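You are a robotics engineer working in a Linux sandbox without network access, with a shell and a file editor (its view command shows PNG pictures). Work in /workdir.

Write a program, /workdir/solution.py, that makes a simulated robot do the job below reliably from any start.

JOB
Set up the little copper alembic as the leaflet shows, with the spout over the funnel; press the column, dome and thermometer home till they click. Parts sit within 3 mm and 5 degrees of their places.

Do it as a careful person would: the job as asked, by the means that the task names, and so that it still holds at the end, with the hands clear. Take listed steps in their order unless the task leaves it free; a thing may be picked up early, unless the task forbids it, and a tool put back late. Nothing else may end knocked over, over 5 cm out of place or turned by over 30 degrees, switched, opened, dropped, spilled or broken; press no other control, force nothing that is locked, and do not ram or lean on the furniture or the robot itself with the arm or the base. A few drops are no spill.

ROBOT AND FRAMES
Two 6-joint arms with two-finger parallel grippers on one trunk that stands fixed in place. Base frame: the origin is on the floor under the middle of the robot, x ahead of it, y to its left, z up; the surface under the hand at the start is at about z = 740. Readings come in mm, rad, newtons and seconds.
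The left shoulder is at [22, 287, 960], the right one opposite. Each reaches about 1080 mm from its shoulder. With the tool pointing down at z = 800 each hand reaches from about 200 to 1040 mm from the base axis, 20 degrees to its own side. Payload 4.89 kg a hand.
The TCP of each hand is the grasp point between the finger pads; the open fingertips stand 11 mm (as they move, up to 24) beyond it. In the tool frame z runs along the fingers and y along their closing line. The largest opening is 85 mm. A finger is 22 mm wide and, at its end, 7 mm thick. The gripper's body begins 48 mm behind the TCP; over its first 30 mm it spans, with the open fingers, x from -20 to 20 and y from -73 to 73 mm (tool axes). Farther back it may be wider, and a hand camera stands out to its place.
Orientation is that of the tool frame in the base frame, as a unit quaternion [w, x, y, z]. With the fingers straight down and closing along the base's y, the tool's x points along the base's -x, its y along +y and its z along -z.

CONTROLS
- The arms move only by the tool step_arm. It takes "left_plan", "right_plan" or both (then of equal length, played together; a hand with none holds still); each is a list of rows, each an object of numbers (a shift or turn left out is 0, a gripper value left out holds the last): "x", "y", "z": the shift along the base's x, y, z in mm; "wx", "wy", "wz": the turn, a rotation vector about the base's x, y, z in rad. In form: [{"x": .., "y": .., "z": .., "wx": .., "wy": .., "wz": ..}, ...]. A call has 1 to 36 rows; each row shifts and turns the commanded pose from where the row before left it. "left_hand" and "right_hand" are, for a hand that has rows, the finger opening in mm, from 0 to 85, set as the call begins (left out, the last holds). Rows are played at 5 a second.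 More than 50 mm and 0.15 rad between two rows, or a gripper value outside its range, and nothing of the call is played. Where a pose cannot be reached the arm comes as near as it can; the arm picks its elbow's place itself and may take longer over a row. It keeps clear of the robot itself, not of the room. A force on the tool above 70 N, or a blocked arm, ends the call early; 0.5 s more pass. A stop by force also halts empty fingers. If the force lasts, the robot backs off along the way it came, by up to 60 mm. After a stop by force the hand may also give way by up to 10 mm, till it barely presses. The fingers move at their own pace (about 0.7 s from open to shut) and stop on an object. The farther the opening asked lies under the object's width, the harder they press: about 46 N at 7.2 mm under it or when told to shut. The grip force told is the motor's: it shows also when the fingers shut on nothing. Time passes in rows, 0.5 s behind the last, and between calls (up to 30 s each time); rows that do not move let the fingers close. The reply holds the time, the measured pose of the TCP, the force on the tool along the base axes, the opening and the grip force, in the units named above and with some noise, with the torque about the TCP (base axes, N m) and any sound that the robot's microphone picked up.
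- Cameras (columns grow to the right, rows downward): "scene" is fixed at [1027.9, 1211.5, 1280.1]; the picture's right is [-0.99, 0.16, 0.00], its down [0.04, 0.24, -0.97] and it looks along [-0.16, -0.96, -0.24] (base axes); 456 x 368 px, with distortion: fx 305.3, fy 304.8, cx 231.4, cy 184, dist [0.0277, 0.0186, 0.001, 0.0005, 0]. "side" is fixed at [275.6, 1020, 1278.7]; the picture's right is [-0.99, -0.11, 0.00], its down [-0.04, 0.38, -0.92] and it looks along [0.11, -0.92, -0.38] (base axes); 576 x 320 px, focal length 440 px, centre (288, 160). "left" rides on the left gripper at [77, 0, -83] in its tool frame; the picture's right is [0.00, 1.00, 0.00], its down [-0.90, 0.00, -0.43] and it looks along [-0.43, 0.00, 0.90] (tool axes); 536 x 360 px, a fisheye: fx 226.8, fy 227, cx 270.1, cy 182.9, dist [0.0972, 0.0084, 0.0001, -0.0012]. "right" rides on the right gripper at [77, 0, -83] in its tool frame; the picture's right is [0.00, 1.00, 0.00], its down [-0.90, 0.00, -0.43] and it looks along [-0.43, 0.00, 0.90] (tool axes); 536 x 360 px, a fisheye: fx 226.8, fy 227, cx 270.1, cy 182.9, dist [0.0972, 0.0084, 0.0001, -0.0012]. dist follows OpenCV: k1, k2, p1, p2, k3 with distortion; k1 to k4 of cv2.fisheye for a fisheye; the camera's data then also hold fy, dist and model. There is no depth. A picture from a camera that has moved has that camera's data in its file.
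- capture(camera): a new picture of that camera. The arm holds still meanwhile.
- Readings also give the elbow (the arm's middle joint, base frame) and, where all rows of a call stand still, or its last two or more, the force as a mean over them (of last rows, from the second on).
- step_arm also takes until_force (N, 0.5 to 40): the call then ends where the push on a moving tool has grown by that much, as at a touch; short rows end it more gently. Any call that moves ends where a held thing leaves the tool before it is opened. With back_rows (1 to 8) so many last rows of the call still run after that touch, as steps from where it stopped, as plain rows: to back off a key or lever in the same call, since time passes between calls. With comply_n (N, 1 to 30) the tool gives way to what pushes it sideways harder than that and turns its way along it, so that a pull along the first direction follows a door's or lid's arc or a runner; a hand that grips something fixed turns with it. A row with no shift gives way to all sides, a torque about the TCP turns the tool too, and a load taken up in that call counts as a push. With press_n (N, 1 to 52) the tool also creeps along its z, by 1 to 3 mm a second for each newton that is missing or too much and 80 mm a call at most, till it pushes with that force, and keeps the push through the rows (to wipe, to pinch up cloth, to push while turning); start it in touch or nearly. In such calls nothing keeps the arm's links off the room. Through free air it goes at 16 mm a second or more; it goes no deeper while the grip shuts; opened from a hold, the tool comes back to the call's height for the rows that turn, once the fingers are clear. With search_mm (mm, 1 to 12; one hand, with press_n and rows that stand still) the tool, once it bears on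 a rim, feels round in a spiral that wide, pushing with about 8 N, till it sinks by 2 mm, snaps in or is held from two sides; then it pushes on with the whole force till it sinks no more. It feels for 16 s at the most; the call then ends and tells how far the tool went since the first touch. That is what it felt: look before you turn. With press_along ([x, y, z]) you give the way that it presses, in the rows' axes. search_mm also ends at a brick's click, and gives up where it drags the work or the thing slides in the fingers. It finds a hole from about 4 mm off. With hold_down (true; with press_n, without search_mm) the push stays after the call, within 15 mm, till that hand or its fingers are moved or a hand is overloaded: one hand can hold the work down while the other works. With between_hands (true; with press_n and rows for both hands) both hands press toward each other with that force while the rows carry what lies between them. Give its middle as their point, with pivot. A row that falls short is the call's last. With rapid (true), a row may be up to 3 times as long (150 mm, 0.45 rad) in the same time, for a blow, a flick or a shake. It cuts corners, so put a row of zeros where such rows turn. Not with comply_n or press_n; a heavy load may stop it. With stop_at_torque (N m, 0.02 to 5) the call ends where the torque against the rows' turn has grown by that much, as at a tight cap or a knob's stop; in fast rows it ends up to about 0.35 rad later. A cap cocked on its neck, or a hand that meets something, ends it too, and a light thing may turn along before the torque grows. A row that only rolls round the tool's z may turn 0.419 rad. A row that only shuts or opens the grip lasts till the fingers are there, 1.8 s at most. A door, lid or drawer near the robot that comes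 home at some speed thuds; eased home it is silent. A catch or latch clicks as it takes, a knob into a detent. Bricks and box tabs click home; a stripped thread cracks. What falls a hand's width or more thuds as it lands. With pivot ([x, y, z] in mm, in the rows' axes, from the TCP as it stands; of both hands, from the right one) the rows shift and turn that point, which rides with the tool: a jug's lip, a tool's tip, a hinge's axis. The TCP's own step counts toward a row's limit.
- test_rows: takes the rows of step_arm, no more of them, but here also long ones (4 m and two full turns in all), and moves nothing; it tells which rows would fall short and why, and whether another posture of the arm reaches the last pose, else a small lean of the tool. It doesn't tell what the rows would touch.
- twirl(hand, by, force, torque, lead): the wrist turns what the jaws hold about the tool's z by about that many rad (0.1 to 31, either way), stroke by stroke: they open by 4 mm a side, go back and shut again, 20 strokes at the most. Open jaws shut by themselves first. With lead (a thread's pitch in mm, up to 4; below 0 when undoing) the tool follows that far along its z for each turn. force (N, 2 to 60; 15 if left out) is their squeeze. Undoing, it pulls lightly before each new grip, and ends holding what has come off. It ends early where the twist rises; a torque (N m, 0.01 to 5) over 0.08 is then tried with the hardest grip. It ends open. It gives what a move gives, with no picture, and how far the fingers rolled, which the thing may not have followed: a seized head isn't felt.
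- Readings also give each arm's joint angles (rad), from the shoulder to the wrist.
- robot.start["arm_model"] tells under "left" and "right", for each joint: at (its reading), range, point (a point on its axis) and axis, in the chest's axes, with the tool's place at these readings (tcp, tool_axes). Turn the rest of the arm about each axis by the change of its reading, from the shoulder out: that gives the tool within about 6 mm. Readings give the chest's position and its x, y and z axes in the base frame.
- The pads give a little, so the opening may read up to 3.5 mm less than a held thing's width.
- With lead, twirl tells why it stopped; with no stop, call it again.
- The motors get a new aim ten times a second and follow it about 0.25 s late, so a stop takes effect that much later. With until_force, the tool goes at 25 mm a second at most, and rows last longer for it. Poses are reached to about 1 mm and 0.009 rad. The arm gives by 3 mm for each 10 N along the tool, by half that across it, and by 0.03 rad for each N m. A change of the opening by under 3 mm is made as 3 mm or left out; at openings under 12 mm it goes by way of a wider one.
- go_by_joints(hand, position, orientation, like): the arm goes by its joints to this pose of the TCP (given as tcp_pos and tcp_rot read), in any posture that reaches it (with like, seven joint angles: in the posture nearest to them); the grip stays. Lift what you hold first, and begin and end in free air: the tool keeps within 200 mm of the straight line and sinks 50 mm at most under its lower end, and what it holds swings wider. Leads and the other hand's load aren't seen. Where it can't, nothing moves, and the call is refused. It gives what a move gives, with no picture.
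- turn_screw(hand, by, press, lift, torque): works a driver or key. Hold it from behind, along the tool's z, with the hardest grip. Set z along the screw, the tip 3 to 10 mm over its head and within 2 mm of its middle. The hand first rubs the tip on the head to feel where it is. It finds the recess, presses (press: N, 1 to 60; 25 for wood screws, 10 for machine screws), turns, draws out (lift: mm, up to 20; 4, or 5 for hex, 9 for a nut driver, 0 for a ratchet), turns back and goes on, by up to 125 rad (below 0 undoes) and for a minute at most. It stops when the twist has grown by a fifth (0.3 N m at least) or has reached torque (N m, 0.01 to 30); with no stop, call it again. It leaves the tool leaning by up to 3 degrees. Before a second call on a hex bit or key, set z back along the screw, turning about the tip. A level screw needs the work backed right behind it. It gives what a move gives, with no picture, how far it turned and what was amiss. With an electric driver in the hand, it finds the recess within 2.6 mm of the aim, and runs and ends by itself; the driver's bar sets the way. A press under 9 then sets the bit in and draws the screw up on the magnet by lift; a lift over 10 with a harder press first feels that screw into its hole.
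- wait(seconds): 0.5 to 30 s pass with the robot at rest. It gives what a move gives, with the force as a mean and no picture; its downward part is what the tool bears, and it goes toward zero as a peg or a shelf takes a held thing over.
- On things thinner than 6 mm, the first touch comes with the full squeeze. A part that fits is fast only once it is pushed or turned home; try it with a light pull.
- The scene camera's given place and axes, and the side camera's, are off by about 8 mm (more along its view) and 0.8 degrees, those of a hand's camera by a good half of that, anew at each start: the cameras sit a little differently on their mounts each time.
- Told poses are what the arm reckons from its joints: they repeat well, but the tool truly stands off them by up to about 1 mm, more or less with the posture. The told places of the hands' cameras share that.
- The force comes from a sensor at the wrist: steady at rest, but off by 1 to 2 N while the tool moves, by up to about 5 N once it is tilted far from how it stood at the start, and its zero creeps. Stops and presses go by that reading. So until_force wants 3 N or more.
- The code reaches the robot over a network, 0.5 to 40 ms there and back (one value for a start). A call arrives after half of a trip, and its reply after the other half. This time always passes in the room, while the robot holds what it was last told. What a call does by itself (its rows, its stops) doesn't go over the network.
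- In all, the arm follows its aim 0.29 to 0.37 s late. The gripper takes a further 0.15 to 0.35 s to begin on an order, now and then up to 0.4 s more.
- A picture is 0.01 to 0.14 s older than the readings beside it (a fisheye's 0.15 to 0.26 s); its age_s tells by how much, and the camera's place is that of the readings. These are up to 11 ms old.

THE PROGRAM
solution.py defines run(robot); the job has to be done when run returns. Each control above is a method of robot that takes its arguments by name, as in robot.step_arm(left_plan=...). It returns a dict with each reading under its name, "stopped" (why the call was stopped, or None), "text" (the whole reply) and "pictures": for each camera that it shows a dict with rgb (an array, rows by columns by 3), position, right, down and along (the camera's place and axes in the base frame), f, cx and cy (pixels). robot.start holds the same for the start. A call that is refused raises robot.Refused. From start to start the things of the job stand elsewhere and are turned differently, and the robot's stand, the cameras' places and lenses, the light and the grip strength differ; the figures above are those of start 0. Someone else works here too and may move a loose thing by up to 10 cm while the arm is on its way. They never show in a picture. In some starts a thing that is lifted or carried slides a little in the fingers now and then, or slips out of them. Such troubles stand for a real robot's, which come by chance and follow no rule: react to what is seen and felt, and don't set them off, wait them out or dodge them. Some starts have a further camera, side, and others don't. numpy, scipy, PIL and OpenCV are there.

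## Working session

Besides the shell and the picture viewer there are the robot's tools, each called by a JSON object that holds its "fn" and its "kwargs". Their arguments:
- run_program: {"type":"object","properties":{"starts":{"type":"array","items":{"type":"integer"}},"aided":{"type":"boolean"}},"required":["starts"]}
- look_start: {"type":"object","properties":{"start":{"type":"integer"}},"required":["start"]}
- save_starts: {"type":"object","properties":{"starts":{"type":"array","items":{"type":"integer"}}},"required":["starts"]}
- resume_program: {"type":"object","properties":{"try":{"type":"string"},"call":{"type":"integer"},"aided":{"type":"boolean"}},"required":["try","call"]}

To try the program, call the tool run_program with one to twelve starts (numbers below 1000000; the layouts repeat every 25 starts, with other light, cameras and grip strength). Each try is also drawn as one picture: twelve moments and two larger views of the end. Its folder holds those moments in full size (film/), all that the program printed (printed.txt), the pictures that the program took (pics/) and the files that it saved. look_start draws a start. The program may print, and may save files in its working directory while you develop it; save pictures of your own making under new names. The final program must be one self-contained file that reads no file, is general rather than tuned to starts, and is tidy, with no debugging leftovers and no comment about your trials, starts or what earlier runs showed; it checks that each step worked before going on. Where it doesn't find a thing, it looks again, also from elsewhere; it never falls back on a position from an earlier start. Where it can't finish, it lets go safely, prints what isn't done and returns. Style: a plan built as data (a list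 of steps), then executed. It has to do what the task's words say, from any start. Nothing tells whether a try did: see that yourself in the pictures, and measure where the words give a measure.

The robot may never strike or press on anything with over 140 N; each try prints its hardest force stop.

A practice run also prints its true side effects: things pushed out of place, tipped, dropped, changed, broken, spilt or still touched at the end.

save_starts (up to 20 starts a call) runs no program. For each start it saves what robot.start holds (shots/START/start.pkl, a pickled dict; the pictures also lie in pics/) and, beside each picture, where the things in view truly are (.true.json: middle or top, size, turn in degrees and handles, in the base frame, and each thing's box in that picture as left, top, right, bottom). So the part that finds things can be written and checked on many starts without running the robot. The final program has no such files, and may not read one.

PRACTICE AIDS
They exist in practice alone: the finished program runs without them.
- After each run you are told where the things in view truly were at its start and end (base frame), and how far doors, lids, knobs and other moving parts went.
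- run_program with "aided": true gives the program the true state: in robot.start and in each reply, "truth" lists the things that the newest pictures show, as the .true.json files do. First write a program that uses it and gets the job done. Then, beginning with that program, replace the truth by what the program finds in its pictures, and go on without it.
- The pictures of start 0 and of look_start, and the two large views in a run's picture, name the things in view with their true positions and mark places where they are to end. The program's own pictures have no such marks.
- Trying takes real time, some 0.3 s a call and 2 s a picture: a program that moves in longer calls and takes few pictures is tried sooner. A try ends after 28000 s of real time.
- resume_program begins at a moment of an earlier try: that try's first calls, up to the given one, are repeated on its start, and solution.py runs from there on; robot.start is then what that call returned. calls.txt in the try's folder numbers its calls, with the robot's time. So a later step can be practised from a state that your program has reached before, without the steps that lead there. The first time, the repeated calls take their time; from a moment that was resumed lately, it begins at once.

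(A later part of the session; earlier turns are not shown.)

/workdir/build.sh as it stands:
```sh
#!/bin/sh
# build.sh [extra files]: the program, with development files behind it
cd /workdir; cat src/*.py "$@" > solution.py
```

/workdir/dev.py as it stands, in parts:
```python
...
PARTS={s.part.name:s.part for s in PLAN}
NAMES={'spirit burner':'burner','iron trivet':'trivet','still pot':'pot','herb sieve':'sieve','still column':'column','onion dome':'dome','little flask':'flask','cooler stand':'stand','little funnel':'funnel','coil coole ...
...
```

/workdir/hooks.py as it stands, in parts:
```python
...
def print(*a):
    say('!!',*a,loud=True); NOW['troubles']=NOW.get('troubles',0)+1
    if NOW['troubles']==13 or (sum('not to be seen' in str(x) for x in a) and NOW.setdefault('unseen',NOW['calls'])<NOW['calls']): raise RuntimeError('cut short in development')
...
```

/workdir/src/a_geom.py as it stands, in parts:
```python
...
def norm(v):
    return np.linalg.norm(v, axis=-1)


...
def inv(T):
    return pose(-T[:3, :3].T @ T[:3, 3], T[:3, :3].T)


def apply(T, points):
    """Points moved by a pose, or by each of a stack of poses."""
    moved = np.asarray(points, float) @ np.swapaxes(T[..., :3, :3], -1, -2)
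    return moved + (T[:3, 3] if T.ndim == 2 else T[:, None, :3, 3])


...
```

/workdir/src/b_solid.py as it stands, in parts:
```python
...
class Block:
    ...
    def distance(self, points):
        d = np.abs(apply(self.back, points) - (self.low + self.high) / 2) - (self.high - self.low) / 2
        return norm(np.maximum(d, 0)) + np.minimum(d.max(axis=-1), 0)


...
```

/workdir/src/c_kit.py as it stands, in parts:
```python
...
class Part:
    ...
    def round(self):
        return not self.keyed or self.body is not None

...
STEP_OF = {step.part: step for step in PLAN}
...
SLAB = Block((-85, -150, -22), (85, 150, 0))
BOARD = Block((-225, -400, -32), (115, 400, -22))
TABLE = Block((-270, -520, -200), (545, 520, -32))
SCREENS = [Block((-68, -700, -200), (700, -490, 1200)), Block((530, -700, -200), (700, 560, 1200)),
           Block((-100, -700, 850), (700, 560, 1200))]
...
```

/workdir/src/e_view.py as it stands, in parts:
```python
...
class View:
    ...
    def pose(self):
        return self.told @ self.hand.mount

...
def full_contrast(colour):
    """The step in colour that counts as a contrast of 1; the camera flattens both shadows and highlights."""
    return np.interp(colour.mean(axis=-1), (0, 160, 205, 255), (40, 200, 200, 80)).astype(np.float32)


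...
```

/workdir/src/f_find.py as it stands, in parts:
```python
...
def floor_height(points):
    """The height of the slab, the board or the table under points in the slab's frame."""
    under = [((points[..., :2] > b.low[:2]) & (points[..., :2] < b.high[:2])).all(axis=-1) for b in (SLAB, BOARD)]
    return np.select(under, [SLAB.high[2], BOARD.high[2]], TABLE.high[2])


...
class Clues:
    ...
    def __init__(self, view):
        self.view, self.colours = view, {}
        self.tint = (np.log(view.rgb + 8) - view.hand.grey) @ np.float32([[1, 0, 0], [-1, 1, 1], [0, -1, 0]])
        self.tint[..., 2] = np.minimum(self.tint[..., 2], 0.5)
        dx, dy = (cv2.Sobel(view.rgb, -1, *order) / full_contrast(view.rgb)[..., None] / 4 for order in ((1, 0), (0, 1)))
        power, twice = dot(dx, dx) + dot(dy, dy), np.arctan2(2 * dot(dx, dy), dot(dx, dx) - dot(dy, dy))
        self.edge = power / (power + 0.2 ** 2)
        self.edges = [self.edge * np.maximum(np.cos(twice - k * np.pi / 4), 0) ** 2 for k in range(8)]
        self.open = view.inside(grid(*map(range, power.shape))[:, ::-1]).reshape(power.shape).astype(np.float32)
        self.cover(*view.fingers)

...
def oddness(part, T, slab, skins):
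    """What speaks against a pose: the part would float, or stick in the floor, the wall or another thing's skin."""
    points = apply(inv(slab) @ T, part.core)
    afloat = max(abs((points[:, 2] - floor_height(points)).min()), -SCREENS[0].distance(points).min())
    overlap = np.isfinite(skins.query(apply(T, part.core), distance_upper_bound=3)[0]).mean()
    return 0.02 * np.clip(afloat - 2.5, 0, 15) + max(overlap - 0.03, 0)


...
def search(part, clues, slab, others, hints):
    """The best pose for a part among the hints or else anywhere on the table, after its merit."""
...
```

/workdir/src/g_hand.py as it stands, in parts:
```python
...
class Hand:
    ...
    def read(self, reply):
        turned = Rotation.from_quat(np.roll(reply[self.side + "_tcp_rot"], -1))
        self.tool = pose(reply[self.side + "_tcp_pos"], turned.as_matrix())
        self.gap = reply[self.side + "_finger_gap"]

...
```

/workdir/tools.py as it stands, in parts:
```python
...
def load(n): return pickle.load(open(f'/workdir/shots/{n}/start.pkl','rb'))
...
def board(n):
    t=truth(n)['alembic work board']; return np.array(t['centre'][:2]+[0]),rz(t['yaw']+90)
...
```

```bash
cd /workdir && python - <<'E'
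import re
p='src/f_find.py'; s=open(p).read()
old="""    afloat = max(abs((points[:, 2] - floor_height(points)).min()), -SCREENS[0].distance(points).min())
"""
new="""    afloat = abs(min(block.distance(points).min() for block in (SLAB, BOARD, TABLE)))
    afloat = max(afloat, -SCREENS[0].distance(points).min())
"""
assert old in s; s=s.replace(old,new)
old="""        dx, dy = (cv2.Sobel(view.rgb, -1, *order) / full_contrast(view.rgb)[..., None] / 4 for order in ((1, 0), (0, 1)))
"""
new="""        scale = 4 * full_contrast(view.rgb)[..., None]
        dx, dy = cv2.Sobel(view.rgb, -1, 1, 0) / scale, cv2.Sobel(view.rgb, -1, 0, 1) / scale
"""
assert old in s; s=s.replace(old,new)
open(p,'w').write(s)
E
awk 'length>120' src/*.py; cat tmp/s2.py; cat tmp/dry.py; cat tmp/c.py; cat dev.py
```

```text
"s2.py RUN a b part: the search on the views between two calls"
exec(open('/workdir/dev.py').read())
run,a,b,name=sys.argv[1:5]; V,L=runlog(run); V=[v for v in V if int(a)<v.e['call']<=int(b)]; part=[p for k,p in PARTS.items() if k.startswith(name)][0]; slab=L['slab']
P={k:T for k,T in V[-1].e['places'].items() if k!=part.name}; others=[(FITTINGS[4:],slab),([LEAFLET],L['leaflet'])]+[(PARTS[k].shapes,T) for k,T in P.items()]
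C=[Clues(v) for v in V]
for c in C:
    c.view.discount(FITTINGS,slab)
    for s,T in others[1:]: c.explain(s,T)
R=[]; _o=oddness; _s=settle
def settle(part,T,*a): q,T=_s(part,T,*a); R.append([q,T]); return q,T
def oddness(part,T,*a):
    o=_o(part,T,*a); [r.append(o) for r in R if r[1] is T]; return o
t0=time.time(); q,T=search(part,C,slab,others,[]); print(len(V),'views',round(q,2),apply(T,part.middle),angle(T[:3,2],UP).round(),round(time.time()-t0),'s',[(t['centre'],t['tilt']) for v in V for t in v.e['truth'] or [] if NAMES.get(t['name'])==part.name][-1:])
print('  ',[(int(100*q),int(100*o),apply(T,part.middle).astype(int).tolist()) for q,T,o in R[:8]])
"dry run of solution.py (with hooks) on a kinematic fake; vision is stubbed with the poses of an earlier survey"
import sys,os,pickle,glob; sys.path.insert(0,'/workdir'); os.chdir('/workdir/tmp')
import tools, solution as S
from solution import *
run_,n=sys.argv[1],int(sys.argv[1].split('start')[1])%25
L=pickle.load(open(glob.glob(f'/workdir/runs/{run_}*/log.pkl')[0],'rb')); s=tools.load(n); s['text']='chest axes'; s['stopped']=None
P={st.part:T for st in PLAN for k,T in [v for v in L['views'] if '/do' in v['tag']][0]['places'].items() if k==st.part.name}
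class Rb:
    start=s; Refused=OSError
    def capture(self,camera):
        h=S.JOB[0].table.hands[camera=='right']; C=h.tool@h.camera
        return {'pictures':{camera:dict(s['pictures'][camera],position=C[:3,3],right=C[:3,0],down=C[:3,1],along=C[:3,2])}}
    def step_arm(self,**k):
        s['stopped']=None; s['text']='chest axes'
        for h in('left','right'):
            rows=k.get(h+'_plan',[]); assert len(rows)<=36
            for r in rows:
                d=np.array([r.get(a,0) for a in ('x','y','z','wx','wy','wz')]); assert norm(d[:3])<=50 and norm(d[3:])<=.15,d
                s[h+'_tcp_pos']=np.array(s[h+'_tcp_pos'])+d[:3]; s['clock']+=.2
                M=Rotation.from_rotvec(d[3:]).as_matrix()@tools.qmat(s[h+'_tcp_rot']); s[h+'_tcp_rot']=np.roll(Rotation.from_matrix(M).as_quat(),1)
            if rows and 'press_n' in k:
                s['stopped']='press'
                if k['press_n']>25 and ('thermometer' not in S.NOW['tag'] or 'top' in S.NOW['tag']): s['text']='chest axes\nheard: snap'
            if h+'_hand' in k: s[h+'_finger_gap']=k[h+'_hand']+(14 if k[h+'_hand']<s[h+'_finger_gap'] and len(rows)==6 and 'fetch' in S.NOW['tag'] else 0)
            if k.get(h+'_hand')==0: s[h+'_finger_gap']=10
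        return s
S.calibrate=lambda *a:(L['slab'],1); S.find_slab=lambda v:L['slab']; S.find_leaflet=lambda *a:L['leaflet']; S.fit=lambda sh,T,*a,**k:T; S.support=lambda *a:(1,100); S.likeness=lambda *a:1; S.spun=lambda p,T,*a:T
S.board_grey=lambda *a:np.full(3,4.7,np.float32)
def search(part,clues,slab,others,hints):
    T=S.JOB[0].table.last_seen.get(part)
    if part is NECK and T is not None and T[2,3]>830: return 1,L['slab']@pose((-50,280,-22))@NECK.on_floor(turn(UP,40)@turn(EX,90))
    return 1,(T if T is not None and T[2,3]<800 and T[2,2]<.9 else P[part])
S.search=search
S.Hand.feel_down=lambda h,d: (h.slide_to(raised(h.aim,10-d)),True)[1]
for p in (S.NECK,S.POT,S.FUNNEL): p.grips[0].blind=bool(os.environ.get("BLIND"))
S.run(Rb())
import sys; sys.path.insert(0,'/workdir')
from dev import *
def job_at(run,call):
    V,L=runlog(run); st=load(0); st=dict(st)
    class R: start=st
    J=Job.__new__(Job); t=J.table=Table.__new__(Table); t.hands=[Hand(R,'left'),Hand(R,'right')]; t.slab,t.leaflet=L['slab'],L['leaflet']
    v=[v for v in V if v.e['call']<=call][-1]; t.places={PARTS[k]:T for k,T in (v.e['places'] if call<9999 else L['places']).items()}; t.seated=set(); t.last_seen={}
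    return J
if __name__=='__main__':
    J=job_at('012_start80',9999); t=J.table; T=t.places[FUNNEL]; print(inv(t.slab)@T); g=FUNNEL.grips[0]; h=t.hands[1]
    tools=(T@g.grasps).reshape(-1,4,4); lean=angle(tools[:,:3,2],-UP); rest={o:p for o,p in t.places.items() if o is not FUNNEL}
    wide=t.room(h,g.opening,{**rest,FUNNEL:T}); w2=t.room(h,g.opening,rest); shut=t.room(h,g.width,rest); ok=np.flatnonzero(lean<65)
    C=np.c_[[np.array(g.slants)[ok//24],ok%24*15,lean[ok],wide.clearance_at(tools[ok]),w2.clearance_at(tools[ok]),shut.clearance_at(tools[ok]),wide.clearance_at(backed(tools[ok],70)),shut.clearance_at(raised(tools[ok],55))]].T
    print(C[np.argsort(-C[:,3:].min(1))[:12]].round(1))
import sys,time; sys.path.insert(0,'/workdir')
from tools import *
import tools
for f in sorted(glob.glob('/workdir/src/*.py')): exec(compile(open(f).read(),f,'exec'))
np.set_printoptions(precision=2,suppress=True,linewidth=170)
class FakeHand:
    def __init__(s,side,start):
        s.side=side; s.mount=np.eye(4); s.set(start); p=start['pictures'][side]; s.lever=camera_axes(p).T@(p['position']-s.tool[:3,3]); s.gain=np.ones(3)
    def set(s,r): s.tool=pose(r[s.side+'_tcp_pos'],qmat(r[s.side+'_tcp_rot'])); s.gap=r[s.side+'_finger_gap']
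def oldviews(run,n):
    st=load(n); H={h:FakeHand(h,st) for h in('left','right')}; V=[]
    for p in shots(run):
        h=H[p['cam']]; h.set(p['read']); v=View(p,h); v.tag=p['tag']; v.pic=p
        v.tools={k:pose(p['read'][k+'_tcp_pos'],qmat(p['read'][k+'_tcp_rot'])) for k in H}; v.gaps={k:p['read'][k+'_finger_gap'] for k in H}; V.append(v)
    o,R=board(n); slab=pose(o+R@[55,0,0]+[0,0,772],R)
    slab,q=calibrate(slab,[v for v in V if v.tag=='cal'],list(H.values()))
    return V,slab,q
def draw(v,uv,box=None,n=420,extra=None,gamma=.7):
    if box is None:
        c=(uv.min(0)+uv.max(0))/2; r=(uv.max(0)-uv.min(0)).max()/2*1.15+4
    else: c,r=np.array(box[:2]),box[2]
    s=n/(2*r); M=np.array([[s,0,n/2-s*c[0]],[0,s,n/2-s*c[1]]])
    im=cv2.warpAffine(v.rgb,M,(n,n),flags=cv2.INTER_CUBIC); im=(255*np.clip(im/255,0,1)**gamma).astype(np.uint8)
    for U,col in((uv,(0,255,0)),(extra,(255,0,255))):
        if U is not None:
            for q in U@M[:,:2].T+M[:,2]: cv2.circle(im,(int(q[0]*8),int(q[1]*8)),7,col,-1,cv2.LINE_AA,3)
    return im
def over(part,T,v,n=300,others=()):
    uv=v.trace(part.shapes,T,others)[1]; a=v.project(apply(T,part.hull)); c=(a.min(0)+a.max(0))/2
    return draw(v,uv,(*c,(a.max(0)-a.min(0)).max()*.58+4),n)
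def aspic(v): return dict(v.pic,position=v.eye,right=v.pose[:3,0],down=v.pose[:3,1],along=v.pose[:3,2])
def planeview(v,o,a,w,h,s,gamma=.7):
    "vertical plane through o (bottom middle) along a"
    o=np.array(o,float); im=warp(aspic(v),o+[0,0,h/2-10],a,[0,0,-1.],w,h,s); im=(255*(im/255.)**gamma).astype(np.uint8)
    for x in range(-int(w/2)//10*10+10,int(w/2),10):
        for z in range(0,h-10,10): cv2.circle(im,(int((x+w/2)*s),int((h-10-z)*s)),1,(0,255,255) if x%50 and z%50 else (255,0,0),-1)
    return im
import copy
PARTS={s.part.name:s.part for s in PLAN}
NAMES={'spirit burner':'burner','iron trivet':'trivet','still pot':'pot','herb sieve':'sieve','still column':'column','onion dome':'dome','little flask':'flask','cooler stand':'stand','little funnel':'funnel','coil cooler':'cooler','swan neck':'swan neck','still thermometer':'thermometer'}
class H0: pass
def runlog(run):
    L=pickle.load(open(glob.glob(f'/workdir/runs/{run}*/log.pkl')[0],'rb')); H={}
    for s,d in L['hands'].items(): H[s]=H0(); H[s].__dict__.update(d,side=s)
    V=[]
    for e in L['views']:
        h=H[e['side']]; h.tool=e['tool']; h.gap=e['gap']; v=View(e['pic'],h); v.__dict__.update(tag=e['tag'],pic=e['pic'],e=e); V.append(v)
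    L['H']=H
    for h in H.values(): h.grey=board_grey([v for v in V if v.hand is h and v.tag.startswith('/survey')],L['slab'])
    return V,L
def moved(v,T):
    w=copy.copy(v); w.told=T@v.told; w.fingers=(v.fingers[0],T@v.fingers[1]); return w
def inhand(V,name):
    "side views and own views in the frame of the holder, tool turned to z up"
    own=[v for v in V if v.tag==name+' own'][0]; h=own.hand.side
    W=[moved(v,DOWN@inv(v.tools[h])) for v in V if v.tag in(name,name+' own')]
    for w in W: w.fingers=(finger_blocks(w.gaps[h]),DOWN) if w.hand.side==h else (w.fingers[0]+[b.at(inv(w.fingers[1])@DOWN) for b in finger_blocks(w.gaps[h])],w.fingers[1])
    return W
def truth_pose(part,t):
    c=np.array(t['centre'],float); h=np.ptp(part.skin[:,2])
    if part is NECK: return pose(c)@turn(UP,t['yaw'])@pose((-78.5,0,6.5))
    if part is COOLER: return pose(c)@turn(UP,t['yaw']-90)@pose((-20.5,0,-42.5))
    return pose(c-[0,0,h/2])
def refposes(run):
    import os
    f=f'/workdir/tmp/ref_{run}.pkl'
    if os.path.exists(f): return pickle.load(open(f,'rb'))
    V,L=runlog(run); V=[v for v in V if v.tag=='/survey']; P={}
    tr={**truth(int(run.split('start')[1])%25)}
    for n,k in NAMES.items():
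        part=PARTS[k]; t=tr[n]; T=truth_pose(part,t); c=np.array(t['centre'],float)
        if t['tilt']>2:
            C=[fit(part.shapes,pose(c)@turn(np.array([np.cos(a),np.sin(a),0]),t['tilt'])@pose(-c)@T,V,(),(4,3,2,1.4,1)) for a in np.arange(12)*np.pi/6]
            T=max(C,key=lambda U:support(part.shapes,U,V)[0])
        P[k]=T
    for k in P: P[k]=fit(PARTS[k].shapes,P[k],V,[(PARTS[j].shapes,P[j]) for j in P if j!=k])
    pickle.dump(P,open(f,'wb')); return P
SURVEYS=['010_start%d'%n for n in (26,27,28,30,32,34,35,37,38,44,49)]
```

```bash
cd /workdir && ./build.sh hooks.py && (time python tmp/dry.py 012_start75 | tail -5) 2>&1 | tail; python tmp/s2.py 015_start134 510 527 swan; ./build.sh; nproc; free -g | head -2
```

```text
[450 886s cpu47] !! The alembic is set up.
[450 886s cpu47] end

real	0m46.521s
user	0m45.013s
sys	0m1.631s
5 views 0.57 [592.46  26.06 756.34] 92.0 17 s [([589.0, 25.0, 758.0], 92)]
   [(53, 2, [593, 26, 755]), (40, 4, [598, 27, 762]), (17, 13, [598, 25, 763]), (22, 13, [569, -372, 784]), (13, 4, [594, 3, 770]), (11, 4, [580, 31, 771]), (11, 30, [633, 15, 757]), (9, 12, [589, -30, 767])]
2
               total        used        free      shared  buff/cache   available
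Mem:               3           0           2           0           0           3
```

{"fn": "run_program", "kwargs": {"starts": [201,204,212]}}

```text
start 201: the program ran to its end; ended at 1427 s after 496 calls; force stops 0; side effects: none; picture: runs/016_start201/film.png
truly, at the start (base frame, mm): spirit burner middle [675.0, 282.0, 771.0], turned 113.0 degrees; iron trivet middle [447.0, 428.0, 781.0], turned 163.0 degrees; still pot middle [622.0, 404.0, 795.0], turned -178.0 degrees; herb sieve middle [418.0, 148.0, 769.0], turned 22.0 degrees; cooler stand middle [655.0, -219.0, 803.0], turned -176.0 degrees; coil cooler middle [647.0, -369.0, 786.0], turned -141.0 degrees; little flask middle [539.0, -327.0, 781.0], turned -79.0 degrees; little funnel middle [467.0, -154.0, 768.0], turned -93.0 degrees; swan neck middle [455.0, -28.0, 819.0], turned -90.0 degrees; still column middle [585.0, 265.0, 776.0], turned -90.0 degrees; onion dome middle [472.0, 307.0, 793.0], turned -93.0 degrees; still thermometer middle [405.0, -227.0, 764.0], turned -153.0 degrees; stone slab middle [625.0, 50.0, 764.0], turned -90.0 degrees; alembic work board middle [570.0, 50.0, 790.0], turned -90.0 degrees; little blue t-shirt middle [886.0, 433.0, 775.0], its own corners (two of the hem, then the upper outer ends) [[811.0, 434.0, 742.0], [877.0, 440.0, 741.0], [939.0, 341.0, 741.0], [828.0, 515.0, 741.0]], the middle of its top edge [976.0, 410.0, 742.0], 21% lying open
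truly, at the end (base frame, mm): spirit burner middle [640.0, 120.0, 793.0], turned 113.0 degrees; iron trivet middle [640.0, 121.0, 803.0], turned 162.0 degrees; still pot middle [640.0, 120.0, 872.0], turned 167.0 degrees; herb sieve middle [641.0, 121.0, 914.0], turned -9.0 degrees; cooler stand middle [654.0, -35.0, 825.0], turned -174.0 degrees; coil cooler middle [635.0, -35.0, 914.0], turned -90.0 degrees; little flask middle [585.0, -35.0, 803.0], turned -49.0 degrees; little funnel middle [585.0, -35.0, 838.0], turned -58.0 degrees; swan neck middle [648.0, 43.0, 1010.0], turned -84.0 degrees; still column middle [640.0, 120.0, 931.0], turned -62.0 degrees; onion dome middle [640.0, 120.0, 988.0], turned -109.0 degrees; still thermometer middle [639.0, 120.0, 1079.0], turned 102.0 degrees
While setting the stand: the stand slipped out of the fingers
The alembic is set up.

start 204: the program ran to its end; ended at 1343 s after 473 calls; force stops 0; side effects: none; picture: runs/016_start204/film.png
truly, at the start (base frame, mm): spirit burner middle [663.0, 195.0, 761.0], turned 179.0 degrees; iron trivet middle [368.0, 423.0, 781.0], turned -147.0 degrees; still pot middle [572.0, 404.0, 795.0], turned -164.0 degrees; herb sieve middle [355.0, 108.0, 769.0], turned -99.0 degrees; cooler stand middle [570.0, -179.0, 803.0], turned -135.0 degrees; coil cooler middle [576.0, -336.0, 792.0], turned -74.0 degrees; little flask middle [322.0, -316.0, 781.0], turned -179.0 degrees; little funnel middle [413.0, -157.0, 768.0], turned 178.0 degrees; swan neck middle [355.0, -28.0, 819.0], turned -90.0 degrees; still column middle [452.0, 299.0, 776.0], turned -90.0 degrees; onion dome middle [323.0, 277.0, 793.0], turned 133.0 degrees; still thermometer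 middle [304.0, -239.0, 764.0], turned 41.0 degrees; stone slab middle [525.0, 50.0, 764.0], turned -90.0 degrees; alembic leaflet middle [809.0, -220.0, 873.0], turned -84.0 degrees; alembic work board middle [470.0, 50.0, 790.0], turned -90.0 degrees; little blue t-shirt middle [786.0, 433.0, 775.0], its own corners (two of the hem, then the upper outer ends) [[711.0, 434.0, 742.0], [777.0, 440.0, 741.0], [839.0, 341.0, 741.0], [728.0, 515.0, 741.0]], the middle of its top edge [876.0, 410.0, 742.0], 21% lying open
truly, at the end (base frame, mm): spirit burner middle [540.0, 120.0, 793.0], turned 179.0 degrees; iron trivet middle [540.0, 120.0, 803.0], turned -103.0 degrees; still pot middle [541.0, 120.0, 872.0], turned -180.0 degrees; herb sieve middle [540.0, 119.0, 914.0], turned -84.0 degrees; cooler stand middle [555.0, -36.0, 825.0], turned -135.0 degrees; coil cooler middle [534.0, -36.0, 914.0], turned -91.0 degrees; little flask middle [486.0, -35.0, 803.0], turned 106.0 degrees; little funnel middle [485.0, -35.0, 838.0], turned -165.0 degrees; swan neck middle [548.0, 42.0, 1010.0], turned -85.0 degrees; still column middle [541.0, 120.0, 931.0], turned -90.0 degrees; onion dome middle [541.0, 120.0, 988.0], turned 118.0 degrees; still thermometer middle [540.0, 120.0, 1078.0], turned 74.0 degrees
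The alembic is set up.

start 212: the program ran to its end; ended at 1249 s after 455 calls; force stops 0; side effects: none; picture: runs/016_start212/film.png
truly, at the start (base frame, mm): spirit burner middle [759.0, 197.0, 761.0], turned 87.0 degrees; iron trivet middle [407.0, 108.0, 781.0], turned 95.0 degrees; still pot middle [456.0, 279.0, 791.0], turned -74.0 degrees; herb sieve middle [599.0, -90.0, 769.0], turned -61.0 degrees; cooler stand middle [1002.0, -159.0, 803.0], turned -27.0 degrees; coil cooler middle [1073.0, -303.0, 786.0], turned -84.0 degrees; little flask middle [829.0, -211.0, 781.0], turned -49.0 degrees; little funnel middle [893.0, -179.0, 768.0], turned 139.0 degrees; swan neck middle [695.0, -193.0, 819.0], turned -45.0 degrees; still column middle [558.0, 151.0, 776.0], turned -153.0 degrees; onion dome middle [499.0, -2.0, 793.0], turned -1.0 degrees; still thermometer middle [1008.0, -372.0, 754.0], turned 77.0 degrees; little blue t-shirt middle [674.0, 438.0, 775.0], its own corners (two of the hem, then the upper outer ends) [[620.0, 386.0, 742.0], [663.0, 436.0, 741.0], [776.0, 411.0, 741.0], [575.0, 455.0, 741.0]], the middle of its top edge [753.0, 485.0, 742.0], 21% lying open; alembic work board middle [721.0, -57.0, 790.0], turned -45.0 degrees; stone slab middle [760.0, -18.0, 764.0], turned -45.0 degrees
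truly, at the end (base frame, mm): spirit burner middle [721.0, 43.0, 793.0], turned 87.0 degrees; iron trivet middle [721.0, 42.0, 803.0], turned 138.0 degrees; still pot middle [721.0, 41.0, 872.0], turned -89.0 degrees; herb sieve middle [721.0, 39.0, 914.0], turned -90.0 degrees; cooler stand middle [842.0, -57.0, 825.0], turned 48.0 degrees; coil cooler middle [828.0, -71.0, 914.0], turned -44.0 degrees; little flask middle [792.0, -106.0, 803.0], turned -34.0 degrees; little funnel middle [792.0, -107.0, 838.0], turned -176.0 degrees; swan neck middle [782.0, -7.0, 1010.0], turned -39.0 degrees; still column middle [721.0, 41.0, 931.0], turned -152.0 degrees; onion dome middle [721.0, 41.0, 988.0], turned 15.0 degrees; still thermometer middle [721.0, 41.0, 1078.0], turned -151.0 degrees
The alembic is set up.
```

```bash
cd /workdir && cp solution.py tmp/sol_016_plain.py; ls runs/016_start201 | head; cat runs/016_start201/printed.txt
```

```text
calls.txt
film
film.png
pics
printed.txt
solution.py
While setting the stand: the stand slipped out of the fingers
The alembic is set up.
```

View /workdir/runs/016_start212/film.png

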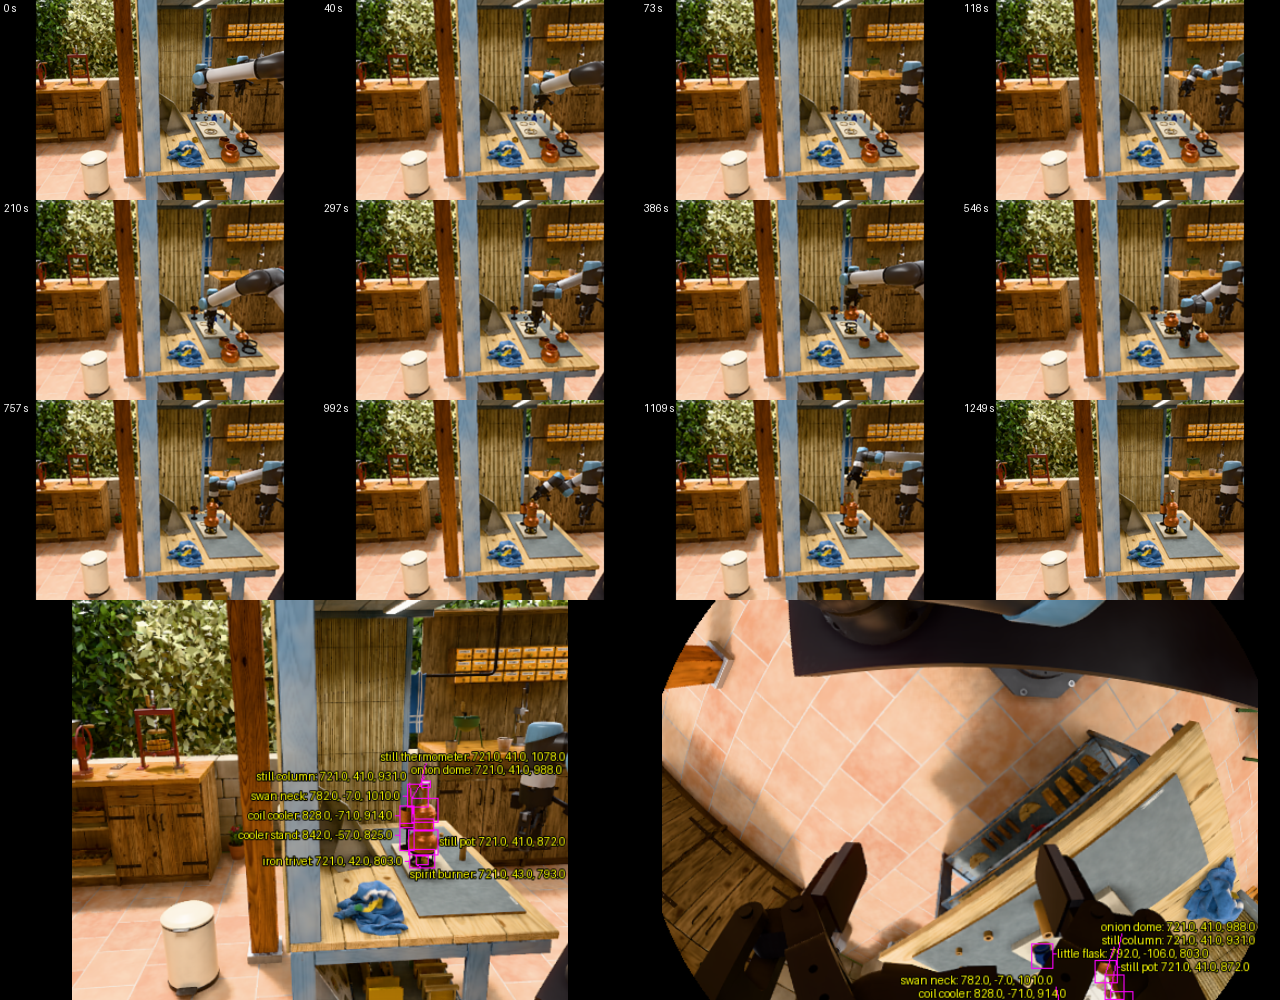

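```bash
cd /workdir && cat tools.py | head -60; grep -h "sieve" runs/01[245]*/log.txt | grep -v search | head -70
```

```text
import pickle, json, glob, numpy as np, cv2
def load(n): return pickle.load(open(f'/workdir/shots/{n}/start.pkl','rb'))
def truth(n):
    d={}
    for f in glob.glob(f'/workdir/shots/{n}/pics/*.true.json'):
        for t in json.load(open(f))['things']: d[t['name']]=t
    return d
def up(im,k): return cv2.resize(im,None,fx=k,fy=k,interpolation=cv2.INTER_CUBIC)
def save(name,rgb): cv2.imwrite('/workdir/tmp/'+name+'.png',np.ascontiguousarray(rgb[...,::-1]) if rgb.ndim==3 else rgb)
def sheet(ims,cols):
    h=max(i.shape[0] for i in ims); w=max(i.shape[1] for i in ims)
    rows=(len(ims)+cols-1)//cols
    o=np.zeros((rows*h,cols*w,3),np.uint8)
    for k,i in enumerate(ims):
        if i.ndim==2: i=np.dstack([i]*3)
        o[k//cols*h:k//cols*h+i.shape[0],k%cols*w:k%cols*w+i.shape[1]]=i
    return o
from scipy.spatial.transform import Rotation as Rot
def shots(run): return pickle.load(open(glob.glob(f'/workdir/runs/{run}*/shots.pkl')[0],'rb'))
def project(pic,P):
    d=np.asarray(P,float)-pic['position']
    x,y,z=d@pic['right'],d@pic['down'],d@pic['along']
    r=np.hypot(x,y)+1e-9; th=np.arctan2(r,z); k=pic['dist']; t2=th*th
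    td=th*(1+t2*(k[0]+t2*(k[1]+t2*(k[2]+t2*k[3]))))
    return np.stack([pic['cx']+pic['f']*td*x/r,pic['cy']+pic['fy']*td*y/r],-1)
def warp(pic,o,a,b,w,h,s):
    u,v=np.meshgrid((np.arange(int(w*s))+.5)/s-w/2,(np.arange(int(h*s))+.5)/s-h/2)
    uv=project(pic,np.asarray(o)+u[...,None]*np.asarray(a)+v[...,None]*np.asarray(b)).astype(np.float32)
    return cv2.remap(pic['rgb'],uv[...,0],uv[...,1],cv2.INTER_CUBIC)
def proj_any(pic,P):
    if pic.get('model')=='fisheye': return project(pic,P)
    d=np.asarray(P,float)-pic['position']
    z=d@pic['along']; x,y=d@pic['right']/z,d@pic['down']/z
    if 'dist' in pic:
        k=pic['dist']; r2=x*x+y*y; g=1+k[0]*r2+k[1]*r2*r2; x,y=x*g,y*g
    o=np.stack([pic['cx']+pic['f']*x,pic['cy']+pic.get('fy',pic['f'])*y],-1)
    o[z<10]=np.nan
    return o
def rz(a): return Rot.from_euler('z',a,degrees=True).as_matrix()
def board(n):
    t=truth(n)['alembic work board']; return np.array(t['centre'][:2]+[0]),rz(t['yaw']+90)
def line(im,pic,a,b,k,col=(255,0,255)):
    P=np.linspace(a,b,30); uv=proj_any(pic,P); uv=uv[np.isfinite(uv).all(1)]
    uv=uv[(abs(uv)<3000).all(1)]
    if len(uv)>1: cv2.polylines(im,[np.round(((uv+.5)*k-.5)*8).astype(np.int32)],False,col,1,cv2.LINE_AA,3)
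def qmat(q): return Rot.from_quat([q[1],q[2],q[3],q[0]]).as_matrix()
def gridview(p,foot,w,h,s,z0=-10,gain=1.0,gamma=0.7):
    "view onto the vertical plane through foot, ticks every 10mm"
    foot=np.array(foot,float); d=foot-p['position']; d[2]=0; d/=np.linalg.norm(d); a=np.cross(d,[0,0,1.]); b=np.array([0,0,-1.])
    im=warp(p,foot+[0,0,z0+h/2],a,b,w,h,s); im=(255*np.clip(gain*im/255.,0,1)**gamma).astype(np.uint8)
    for x in range(-int(w/2)//10*10+10,int(w/2),10):
        for z in range(z0//10*10+10,z0+h,10):
            cv2.circle(im,(int((x+w/2)*s),int((z0+h-z)*s)),1,(0,255,255) if x and z%50 else (255,0,0),-1)
    return im
[128 409s cpu89]  carry sieve left 4.0 lean 1.0 0.0
[134 428s cpu90]  measure sieve [-158.4   94.8  -20.4] tilt 0.5 hd 0.6 [67, 67] like 68 ([567.0, 145.0, 769.0], 0)
[134 428s cpu91]  carry sieve left 3.9 lean 0.0 0.0
[136 436s cpu91]   gone? sieve False [ 61.4 340.1]
[136 436s cpu92]  measure sieve [-158.1   94.3  -20.2] tilt 0.7 hd 0.6 [70, 59, 71] like 68 ([567.0, 145.0, 769.0], 0)
[139 442s cpu92]   gone? sieve False [ 63.  386.4]
[140 445s cpu92]   forget sieve
[160 497s cpu94]  measure sieve [ 16.2  69.2 123.6] tilt 0.1 hd 0.2 [65, 68, 57] like 66 ([741.0, 119.0, 914.0], 0)
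[135 436s cpu91]  carry sieve left 3.4 lean 1.0 0.0
[140 450s cpu92]  measure sieve [-165.4   63.7  -20.7] tilt 0.9 hd -45.5 [61, 48] like 57 ([599.0, -90.0, 769.0], 0)
[140 450s cpu93]  carry sieve left 3.5 lean 1.0 0.0
[143 459s cpu93]   gone? sieve False [ 52.8 336.6]
[143 459s cpu94]  measure sieve [-165.3   62.8  -21.2] tilt 0.6 hd -45.6 [56, 53, 67] like 60 ([599.0, -90.0, 769.0], 0)
[146 466s cpu94]   gone? sieve False [ 47.6 392.3]
[147 469s cpu94]   forget sieve
[167 523s cpu96]  measure sieve [ 15.3  69.3 124. ] tilt 0.3 hd 0.1 [54, 61, 52] like 57 ([722.0, 42.0, 914.0], 0)
[130 424s cpu94]  carry sieve left 3.5 lean 1.0 0.0
[135 438s cpu94]  measure sieve [-170.2  109.6  -20.4] tilt 1.5 hd -0.7 [67, 71] like 70 ([305.0, 160.0, 769.0], 0)
[135 438s cpu95]  carry sieve left 3.5 lean 2.0 0.0
[137 441s cpu95]   gone? sieve False [ 70.8 309.3]
[137 441s cpu96]  measure sieve [-170.3  109.5  -20.2] tilt 2.1 hd -1.4 [65, 70, 72] like 71 ([305.0, 160.0, 769.0], 0)
[140 447s cpu96]   gone? sieve False [ 61.2 353.5]
[141 450s cpu96]   forget sieve
[161 501s cpu98]  measure sieve [ 15.8  69.9 123.8] tilt 0.2 hd -0.0 [59, 69, 70] like 67 ([491.0, 120.0, 914.0], 0)
[131 420s cpu100]  carry sieve left 5.5 lean 5.0 15.0
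[136 438s cpu102]  measure sieve [-227.5   66.2  -22.1] tilt 18.2 hd -167.8 [63, 62] like 64 ([292.0, 116.0, 767.0], 18)
[136 438s cpu103]  carry sieve left 5.3 lean 3.0 15.0
[138 444s cpu103]   gone? sieve False [ 60.5 287.3]
[138 444s cpu104]  measure sieve [-227.2   66.1  -21.7] tilt 18.3 hd -167.2 [61, 61, 68] like 65 ([292.0, 116.0, 767.0], 18)
[141 450s cpu104]   gone? sieve False [ 71.4 345.1]
[142 453s cpu104]   forget sieve
[162 506s cpu106]  measure sieve [ 16.   68.8 123.3] tilt 0.0 hd 0.0 [67, 67, 70] like 70 ([541.0, 119.0, 914.0], 0)
[126 384s cpu103]  carry sieve right 3.5 lean 1.0 0.0
[138 428s cpu106]  measure sieve [-172.9   90.6  -21.4] tilt 0.9 hd -0.3 [71, 71] like 72 ([352.0, 41.0, 769.0], 0)
[138 428s cpu107]  carry sieve right 3.8 lean 1.0 0.0
[140 434s cpu107]   gone? sieve False [ 65.1 315.3]
[140 434s cpu108]  measure sieve [-173.    90.6  -21.3] tilt 0.8 hd -0.6 [71, 71, 66] like 71 ([352.0, 41.0, 769.0], 0)
[143 441s cpu108]   gone? sieve False [ 70.8 369.9]
[144 444s cpu108]   forget sieve
[163 490s cpu110]  measure sieve [ 15.9  70.1 123.7] tilt 0.1 hd 0.1 [62, 64, 65] like 65 ([540.0, 21.0, 914.0], 0)
[133 450s cpu83]  carry sieve right 3.4 lean 1.0 0.0
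[145 491s cpu86]  measure sieve [-179.2   72.6  -21.9] tilt 1.0 hd 0.0 [65, 74] like 70 ([296.0, 73.0, 769.0], 0)
[145 491s cpu86]  carry sieve right 3.4 lean 1.0 0.0
[147 497s cpu87]   gone? sieve False [ 63.2 329.5]
[147 497s cpu87]  measure sieve [-179.2   72.6  -21.6] tilt 1.0 hd -0.1 [64, 73, 65] like 68 ([296.0, 73.0, 769.0], 0)
[150 504s cpu87]   gone? sieve False [ 65.5 383.9]
[151 506s cpu87]   forget sieve
[171 560s cpu89]  measure sieve [ 15.7  70.4 123.2] tilt 0.1 hd -0.1 [67, 63, 69] like 68 ([491.0, 71.0, 914.0], 0)
[0 0s cpu2] drop ['funnel', 'swan neck', 'sieve'] lay ['column', 'dome']
[125 394s cpu99]  carry sieve right grip 0 3.7 lean 1.0 0.0
[137 441s cpu102]  measure sieve [-206.5   97.4  -20. ] tilt 0.7 hd 0.3 [69, 60] like 65 ([418.0, 148.0, 769.0], 0)
[137 441s cpu102]  carry sieve right grip 0 3.7 lean 1.0 0.0
[139 447s cpu102]   gone? sieve False [ 65.3 333.1]
[139 447s cpu103]  measure sieve [-206.7   97.7  -19.4] tilt 0.2 hd 0.1 [71, 58, 69] like 67 ([418.0, 148.0, 769.0], 0)
[142 454s cpu103]   gone? sieve False [ 59.1 388.8]
[143 456s cpu103]   forget sieve
[147 464s cpu104]    robot: ['heard: thud'] at [479.1, 156.3, 912.4] gap 37.2 of 5 rows /do:sieve/fetch:sieve/fetch:sieve
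[147 464s cpu104] !! While setting the sieve: test drop of sieve
[172 559s cpu115]  carry sieve right grip 0 3.4 lean 0.0 0.0
[176 572s cpu116]  measure sieve [-162.9  104.8  -20.8] tilt 0.9 hd 0.1 [72, 67] like 70 ([461.0, 156.0, 769.0], 0)
[176 572s cpu116]  carry sieve right grip 0 3.4 lean 1.0 0.0
[178 578s cpu117]   gone? sieve False [ 58.2 333.1]
[178 578s cpu117]  measure sieve [-163.1  105.   -20.8] tilt 1.1 hd -0.3 [72, 67, 61] like 68 ([461.0, 156.0, 769.0], 0)
[181 585s cpu117]   gone? sieve False [ 66.6 395.8]
[182 588s cpu117]   forget sieve
[186 597s cpu118]  fetched sieve for [ 15.  70. 123.] tilt 0.0 hd 0.0
[201 634s cpu119]  measure sieve [ 15.   69.9 124.6] tilt 0.2 hd 0.1 [66, 64, 67] like 67 ([639.0, 121.0, 914.0], 0)
[242 776s cpu135]  measure sieve [ 14.3  70.3 123.8] tilt 0.3 hd -1.3 [65, 51, 68] like 63 ([639.0, 121.0, 914.0], 0)
[0 0s cpu2] drop ['funnel', 'thermometer', 'cooler'] lay ['sieve', 'trivet']
[158 499s cpu116]  measure sieve [-162.5   84.6  -20.8] tilt 1.2 hd 0.1 [65, 71] like 69 ([312.0, 85.0, 769.0], 0)
```

```bash
cd /workdir && cat > tmp/errs.py <<'E'
"errs.py RUNGLOB: true end errors (slab frame) of aided runs"
import sys; sys.path.insert(0,'/workdir')
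from dev import *
NOM={'spirit burner':(15,70),'iron trivet':(15,70),'still pot':(15,70),'herb sieve':(15,70),'still column':(15,70),'onion dome':(15,70),'little flask':(-40,-85),'cooler stand':(30,-85),'little funnel':(-40,-85),'coil cooler':(9.5,-85),'swan neck':(22.5,-8),'still thermometer':(15,70)}
print(' '*16,' '.join(f'{NAMES[n][:7]:>7}' for n in NOM))
for f in sorted(glob.glob(f'/workdir/runs/{sys.argv[1]}*/log.pkl')):
    L=pickle.load(open(f,'rb')); n=int(f.split('start')[1].split('/')[0])%25; o,R=board(n); slab=pose(o+R@[55,0,0]+[0,0,772],R)
    row=[]
    for k,xy in NOM.items():
        t=L['truth'].get(k)
        d=apply(inv(slab),t['centre'])[:2]-xy if t else [99,99]
        row.append(f'{d[0]:+3.0f},{d[1]:+2.0f} ' if norm(np.array(d))<9 else '   -   ')
    print(f.split('/')[-2].ljust(16),' '.join(row),(inv(slab)@L['slab'])[:3,3].round(1))
E
python tmp/errs.py '01[245]'
```

```text
                  burner  trivet     pot   sieve  column    dome   flask   stand  funnel  cooler swan ne thermom
012_start59       +0,+0   -1,+0   +0,+0   +1,+0   +0,+0   +0,+0   +0,-1   +0,+0   +0,+0   -0,+0   +0,+0   +1,+0  [-0.2 -0.1 -0.1]
012_start62       +1,+1   +0,+0   +1,+0   +1,+0   +1,+0   +1,+0   +1,-1   +1,+1   +2,+0   +2,+0   +2,+1   +1,+1  [ 0.9  0.3 -0.1]
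012_start73       +0,+1   +0,+1   +0,+0   +1,+0   +0,+0   +0,+0   +1,-1   +0,+0   +0,+0   -0,+0   +0,+1   -1,+0  [ 0.  -0.1 -0.2]
012_start74       +1,+0   +0,+0   +1,+0   +2,+0   +1,+0   +1,+0   +1,+0   +1,+0   +1,+0   +0,-1   +2,+0   +1,+0  [ 0.2 -0.2  0.1]
012_start75       +0,+0   +1,+0   +0,+0   +0,+1   +0,+0   +0,+0   +0,+0   +0,+0   +0,+1   -0,+0   -0,-1   -1,-1  [ 0.   0.2 -0.7]
012_start80       +0,+0   +1,+0   +1,+0   +2,+1   +1,+0   +1,+0   +0,+0   -1,+0     -       -       -       -    [0.1 0.4 0.5]
014_start126      +0,-1   +0,+0   +1,+1   +2,+1   +1,+1   +1,+1   +1,+0   +0,+1   +1,+0   -0,+1     -       -    [-0.4  0.4  0.5]
014_start127      +1,-1   +1,+0   +1,+0   +2,-1   +1,+0   +1,+0   +0,+0   +1,+0   +0,-1   +0,+0   +0,+0   +1,+0  [ 0.2 -0.1  0.4]
014_start130      +0,+0   +1,+0   +0,+0   +0,+0   +0,+0   +0,+0   +1,+0   -1,+0   +2,+0   +0,+0   +0,+1   +0,+0  [-0.   0.1 -0. ]
014_start131      +1,+0   +1,+1   +1,+0   +2,-1   +1,+0   +1,+0   +1,+0     -       -       -       -       -    [0.4 0.5 0. ]
014_start136      +0,+0   +0,+1   +0,+0   +1,+0   +0,+0   +0,+0   +0,+0   +0,+1   +0,+0   +0,+1     -       -    [-0.6 -0.3  0.1]
014_start137      +0,+0   +1,+1   +1,+0   +2,+1   +1,+0   +1,+0   +1,+1   +1,-1   +1,+2   +1,+0   +0,+1   +1,+0  [ 0.6 -0.2  0.4]
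015_start128      +0,-1   +0,-1   +0,-1   +0,-1   +0,-1   +0,-1   +0,+0   +1,+0   -1,-1   +2,+0     -       -    [-0.2 -0.7  0.3]
015_start129      +0,-1   -1,+0   +0,+0   +0,+1   +0,+0   +0,+0   +0,-1   +1,+0   -1,-1   -0,+0   -0,+1   +0,+0  [-0.5 -0.4 -0.8]
015_start132      +0,-1   +0,+1   +1,+0   +1,+0   +1,+0   +1,+0   +0,+1   -1,+0   -1,+2   -2,+1     -       -    [-0.5  0.1 -1. ]
015_start133      +0,+0   +0,+1   +0,+1   +0,+2   +0,+1   +0,+1   +0,+0   +1,+0   -1,-1   +0,+0     -       -    [-0.1  0.2 -0.5]
015_start134      +0,+0   +0,+0   +0,+0   +0,-1   +0,+0   +0,+0   +0,+0   +0,+0   +0,-1   -0,+1     -       -    [-0.3 -0.2  0.1]
015_start135        -       -       -       -       -       -       -       -       -       -       -       -    [-0.3 -0.8 -1. ]
015_start138      +0,+1   +0,+0   -1,-1   +0,+0   -1,-1   -1,-1   +1,+0   +0,+1   +1,+1   -0,+1     -       -    [-0.2  0.2 -0.6]
015_start139      +1,+0   +0,+0   +0,+1   +0,+0   +0,+1   +0,+1   +0,-1   +0,+0   +1,-1   +0,+0   +0,+1   +0,+0  [-0.6  0.5  0.1]
```

```bash
cd /workdir && cat > tmp/errs2.py <<'E'
"errs2.py RUNGLOB: measured vs true errors when confirming"
import sys,re; sys.path.insert(0,'/workdir')
from dev import *
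from collections import defaultdict
D=defaultdict(list)
for f in sorted(glob.glob(f'/workdir/runs/{sys.argv[1]}*/log.txt')):
    n=int(f.split('start')[1].split('/')[0])%25; o,R=board(n); slab=pose(o+R@[55,0,0]+[0,0,772],R)
    for l in open(f):
        m=re.search(r' measure ([a-z ]+) \[([^\]]*)\] tilt (\S+) hd (\S+) .*like \d+ ?(?:\(\[([^\]]*)\])?',l)
        if not m: continue
        st=STEP_OF[PARTS[m[1]]]; d=np.array(m[2].split(),float)-st.place
        if norm(d)<6:
            t=apply(inv(slab),np.array(m[5].split(','),float))[:2]-(st.place[:2]+np.array({'cooler':(-20.5,0),'swan neck':(7.5,-78)}.get(m[1],(0,0)))) if m[5] else [np.nan]*2
            D[m[1]].append(np.r_[d,float(m[3]),t])
for k,v in D.items():
    v=np.array(v); h=norm(v[:,:2]); print(k.ljust(12),len(v),'mean',v.mean(0).round(1),'sd',v.std(0).round(1),'horiz',np.percentile(h,[50,90,100]).round(1),'meas-true sd',np.nanstd(v[:,:2]-v[:,4:],0).round(1))
E
python tmp/errs2.py '01[245]'
```

```text
burner       22 mean [ 0.1 -0.   0.7  0.   0.1  0.1] sd [0.3 0.3 0.5 0.1 0.4 0.4] horiz [0.4 0.5 1.1] meas-true sd [0.4 0.4]
trivet       24 mean [-0.1  0.5  0.1  0.1 -0.1  0.4] sd [0.6 0.4 0.2 0.1 0.7 0.5] horiz [0.9 1.1 1.4] meas-true sd [0.4 0.4]
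pot          39 mean [ 0.  -0.1  0.   0.1  0.   0.1] sd [0.4 0.5 0.3 0.1 0.5 0.6] horiz [0.6 0.8 1.6] meas-true sd [0.4 0.5]
sieve        22 mean [ 0.3 -0.1  0.6  0.1  0.2  0.1] sd [0.6 0.6 0.4 0.1 0.7 0.8] horiz [0.8 1.3 1.6] meas-true sd [0.5 0.4]
column       29 mean [ 0.5 -0.1 -0.1  0.2  0.5 -0. ] sd [0.5 0.4 0.2 0.1 0.7 0.4] horiz [0.6 1.2 1.6] meas-true sd [0.5 0.4]
dome         51 mean [0.5 0.  0.3 0.1 0.5 0.1] sd [0.5 0.5 0.3 0.1 0.7 0.6] horiz [0.7 1.4 1.6] meas-true sd [0.5 0.5]
flask        27 mean [0.2 0.  0.4 0.2 0.1 0. ] sd [0.5 0.5 0.3 0.1 0.6 0.5] horiz [0.6 1.  1.2] meas-true sd [0.6 0.4]
stand        39 mean [0.2 0.7 0.2 0.4 0.2 0.2] sd [0.6 0.6 0.3 0.2 0.7 0.5] horiz [0.8 1.8 2. ] meas-true sd [0.5 0.5]
funnel       33 mean [ 0.4 -0.1  0.1  0.1  0.4  0. ] sd [0.7 0.7 0.3 0.  0.7 0.7] horiz [0.8 1.5 2.7] meas-true sd [0.5 0.5]
cooler       37 mean [0.2 0.1 0.2 0.2 0.1 0.1] sd [0.5 0.5 0.3 0.1 0.7 0.6] horiz [0.7 1.  1.5] meas-true sd [0.6 0.5]
swan neck    20 mean [0.1 0.1 0.8 0.5 0.3 0.7] sd [0.5 0.4 0.6 0.4 0.7 0.5] horiz [0.6 1.  1.1] meas-true sd [0.8 0.5]
thermometer  10 mean [ 0.2 -0.2  0.1  0.1  0.3 -0. ] sd [1.  0.9 0.5 0.  0.8 0.4] horiz [1.  2.1 2.2] meas-true sd [0.5 0.6]
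```

```bash
cd /workdir; ls runs/016_start212/pics | wc -l; ls runs/016_start212/pics | head -5; sed -n 140,175p runs/016_start212/calls.txt | cut -c1-200
```

```text
292
000_left.json
000_left.png
000_right.json
000_right.png
000_scene.json
140 437.6 s step_arm
141 437.6 s capture
142 441.7 s step_arm
143 441.7 s capture
144 443.8 s step_arm
145 447.6 s step_arm
146 447.6 s capture
147 449.9 s step_arm
148 449.9 s capture
149 453.0 s step_arm
150 456.1 s step_arm
151 458.2 s step_arm
152 458.2 s capture
153 460.1 s step_arm
154 461.5 s step_arm
155 462.8 s step_arm
156 467.8 s step_arm
157 471.4 s step_arm
158 473.5 s step_arm
159 475.3 s step_arm
160 478.5 s step_arm
161 480.7 s step_arm
162 480.7 s capture
163 485.5 s step_arm
164 490.3 s step_arm
165 490.3 s capture
166 495.3 s step_arm
167 495.3 s capture
168 502.3 s step_arm
169 508.9 s step_arm
170 509.0 s capture
171 514.0 s step_arm
172 514.0 s capture
173 518.4 s step_arm
174 522.8 s step_arm
175 522.8 s capture
```

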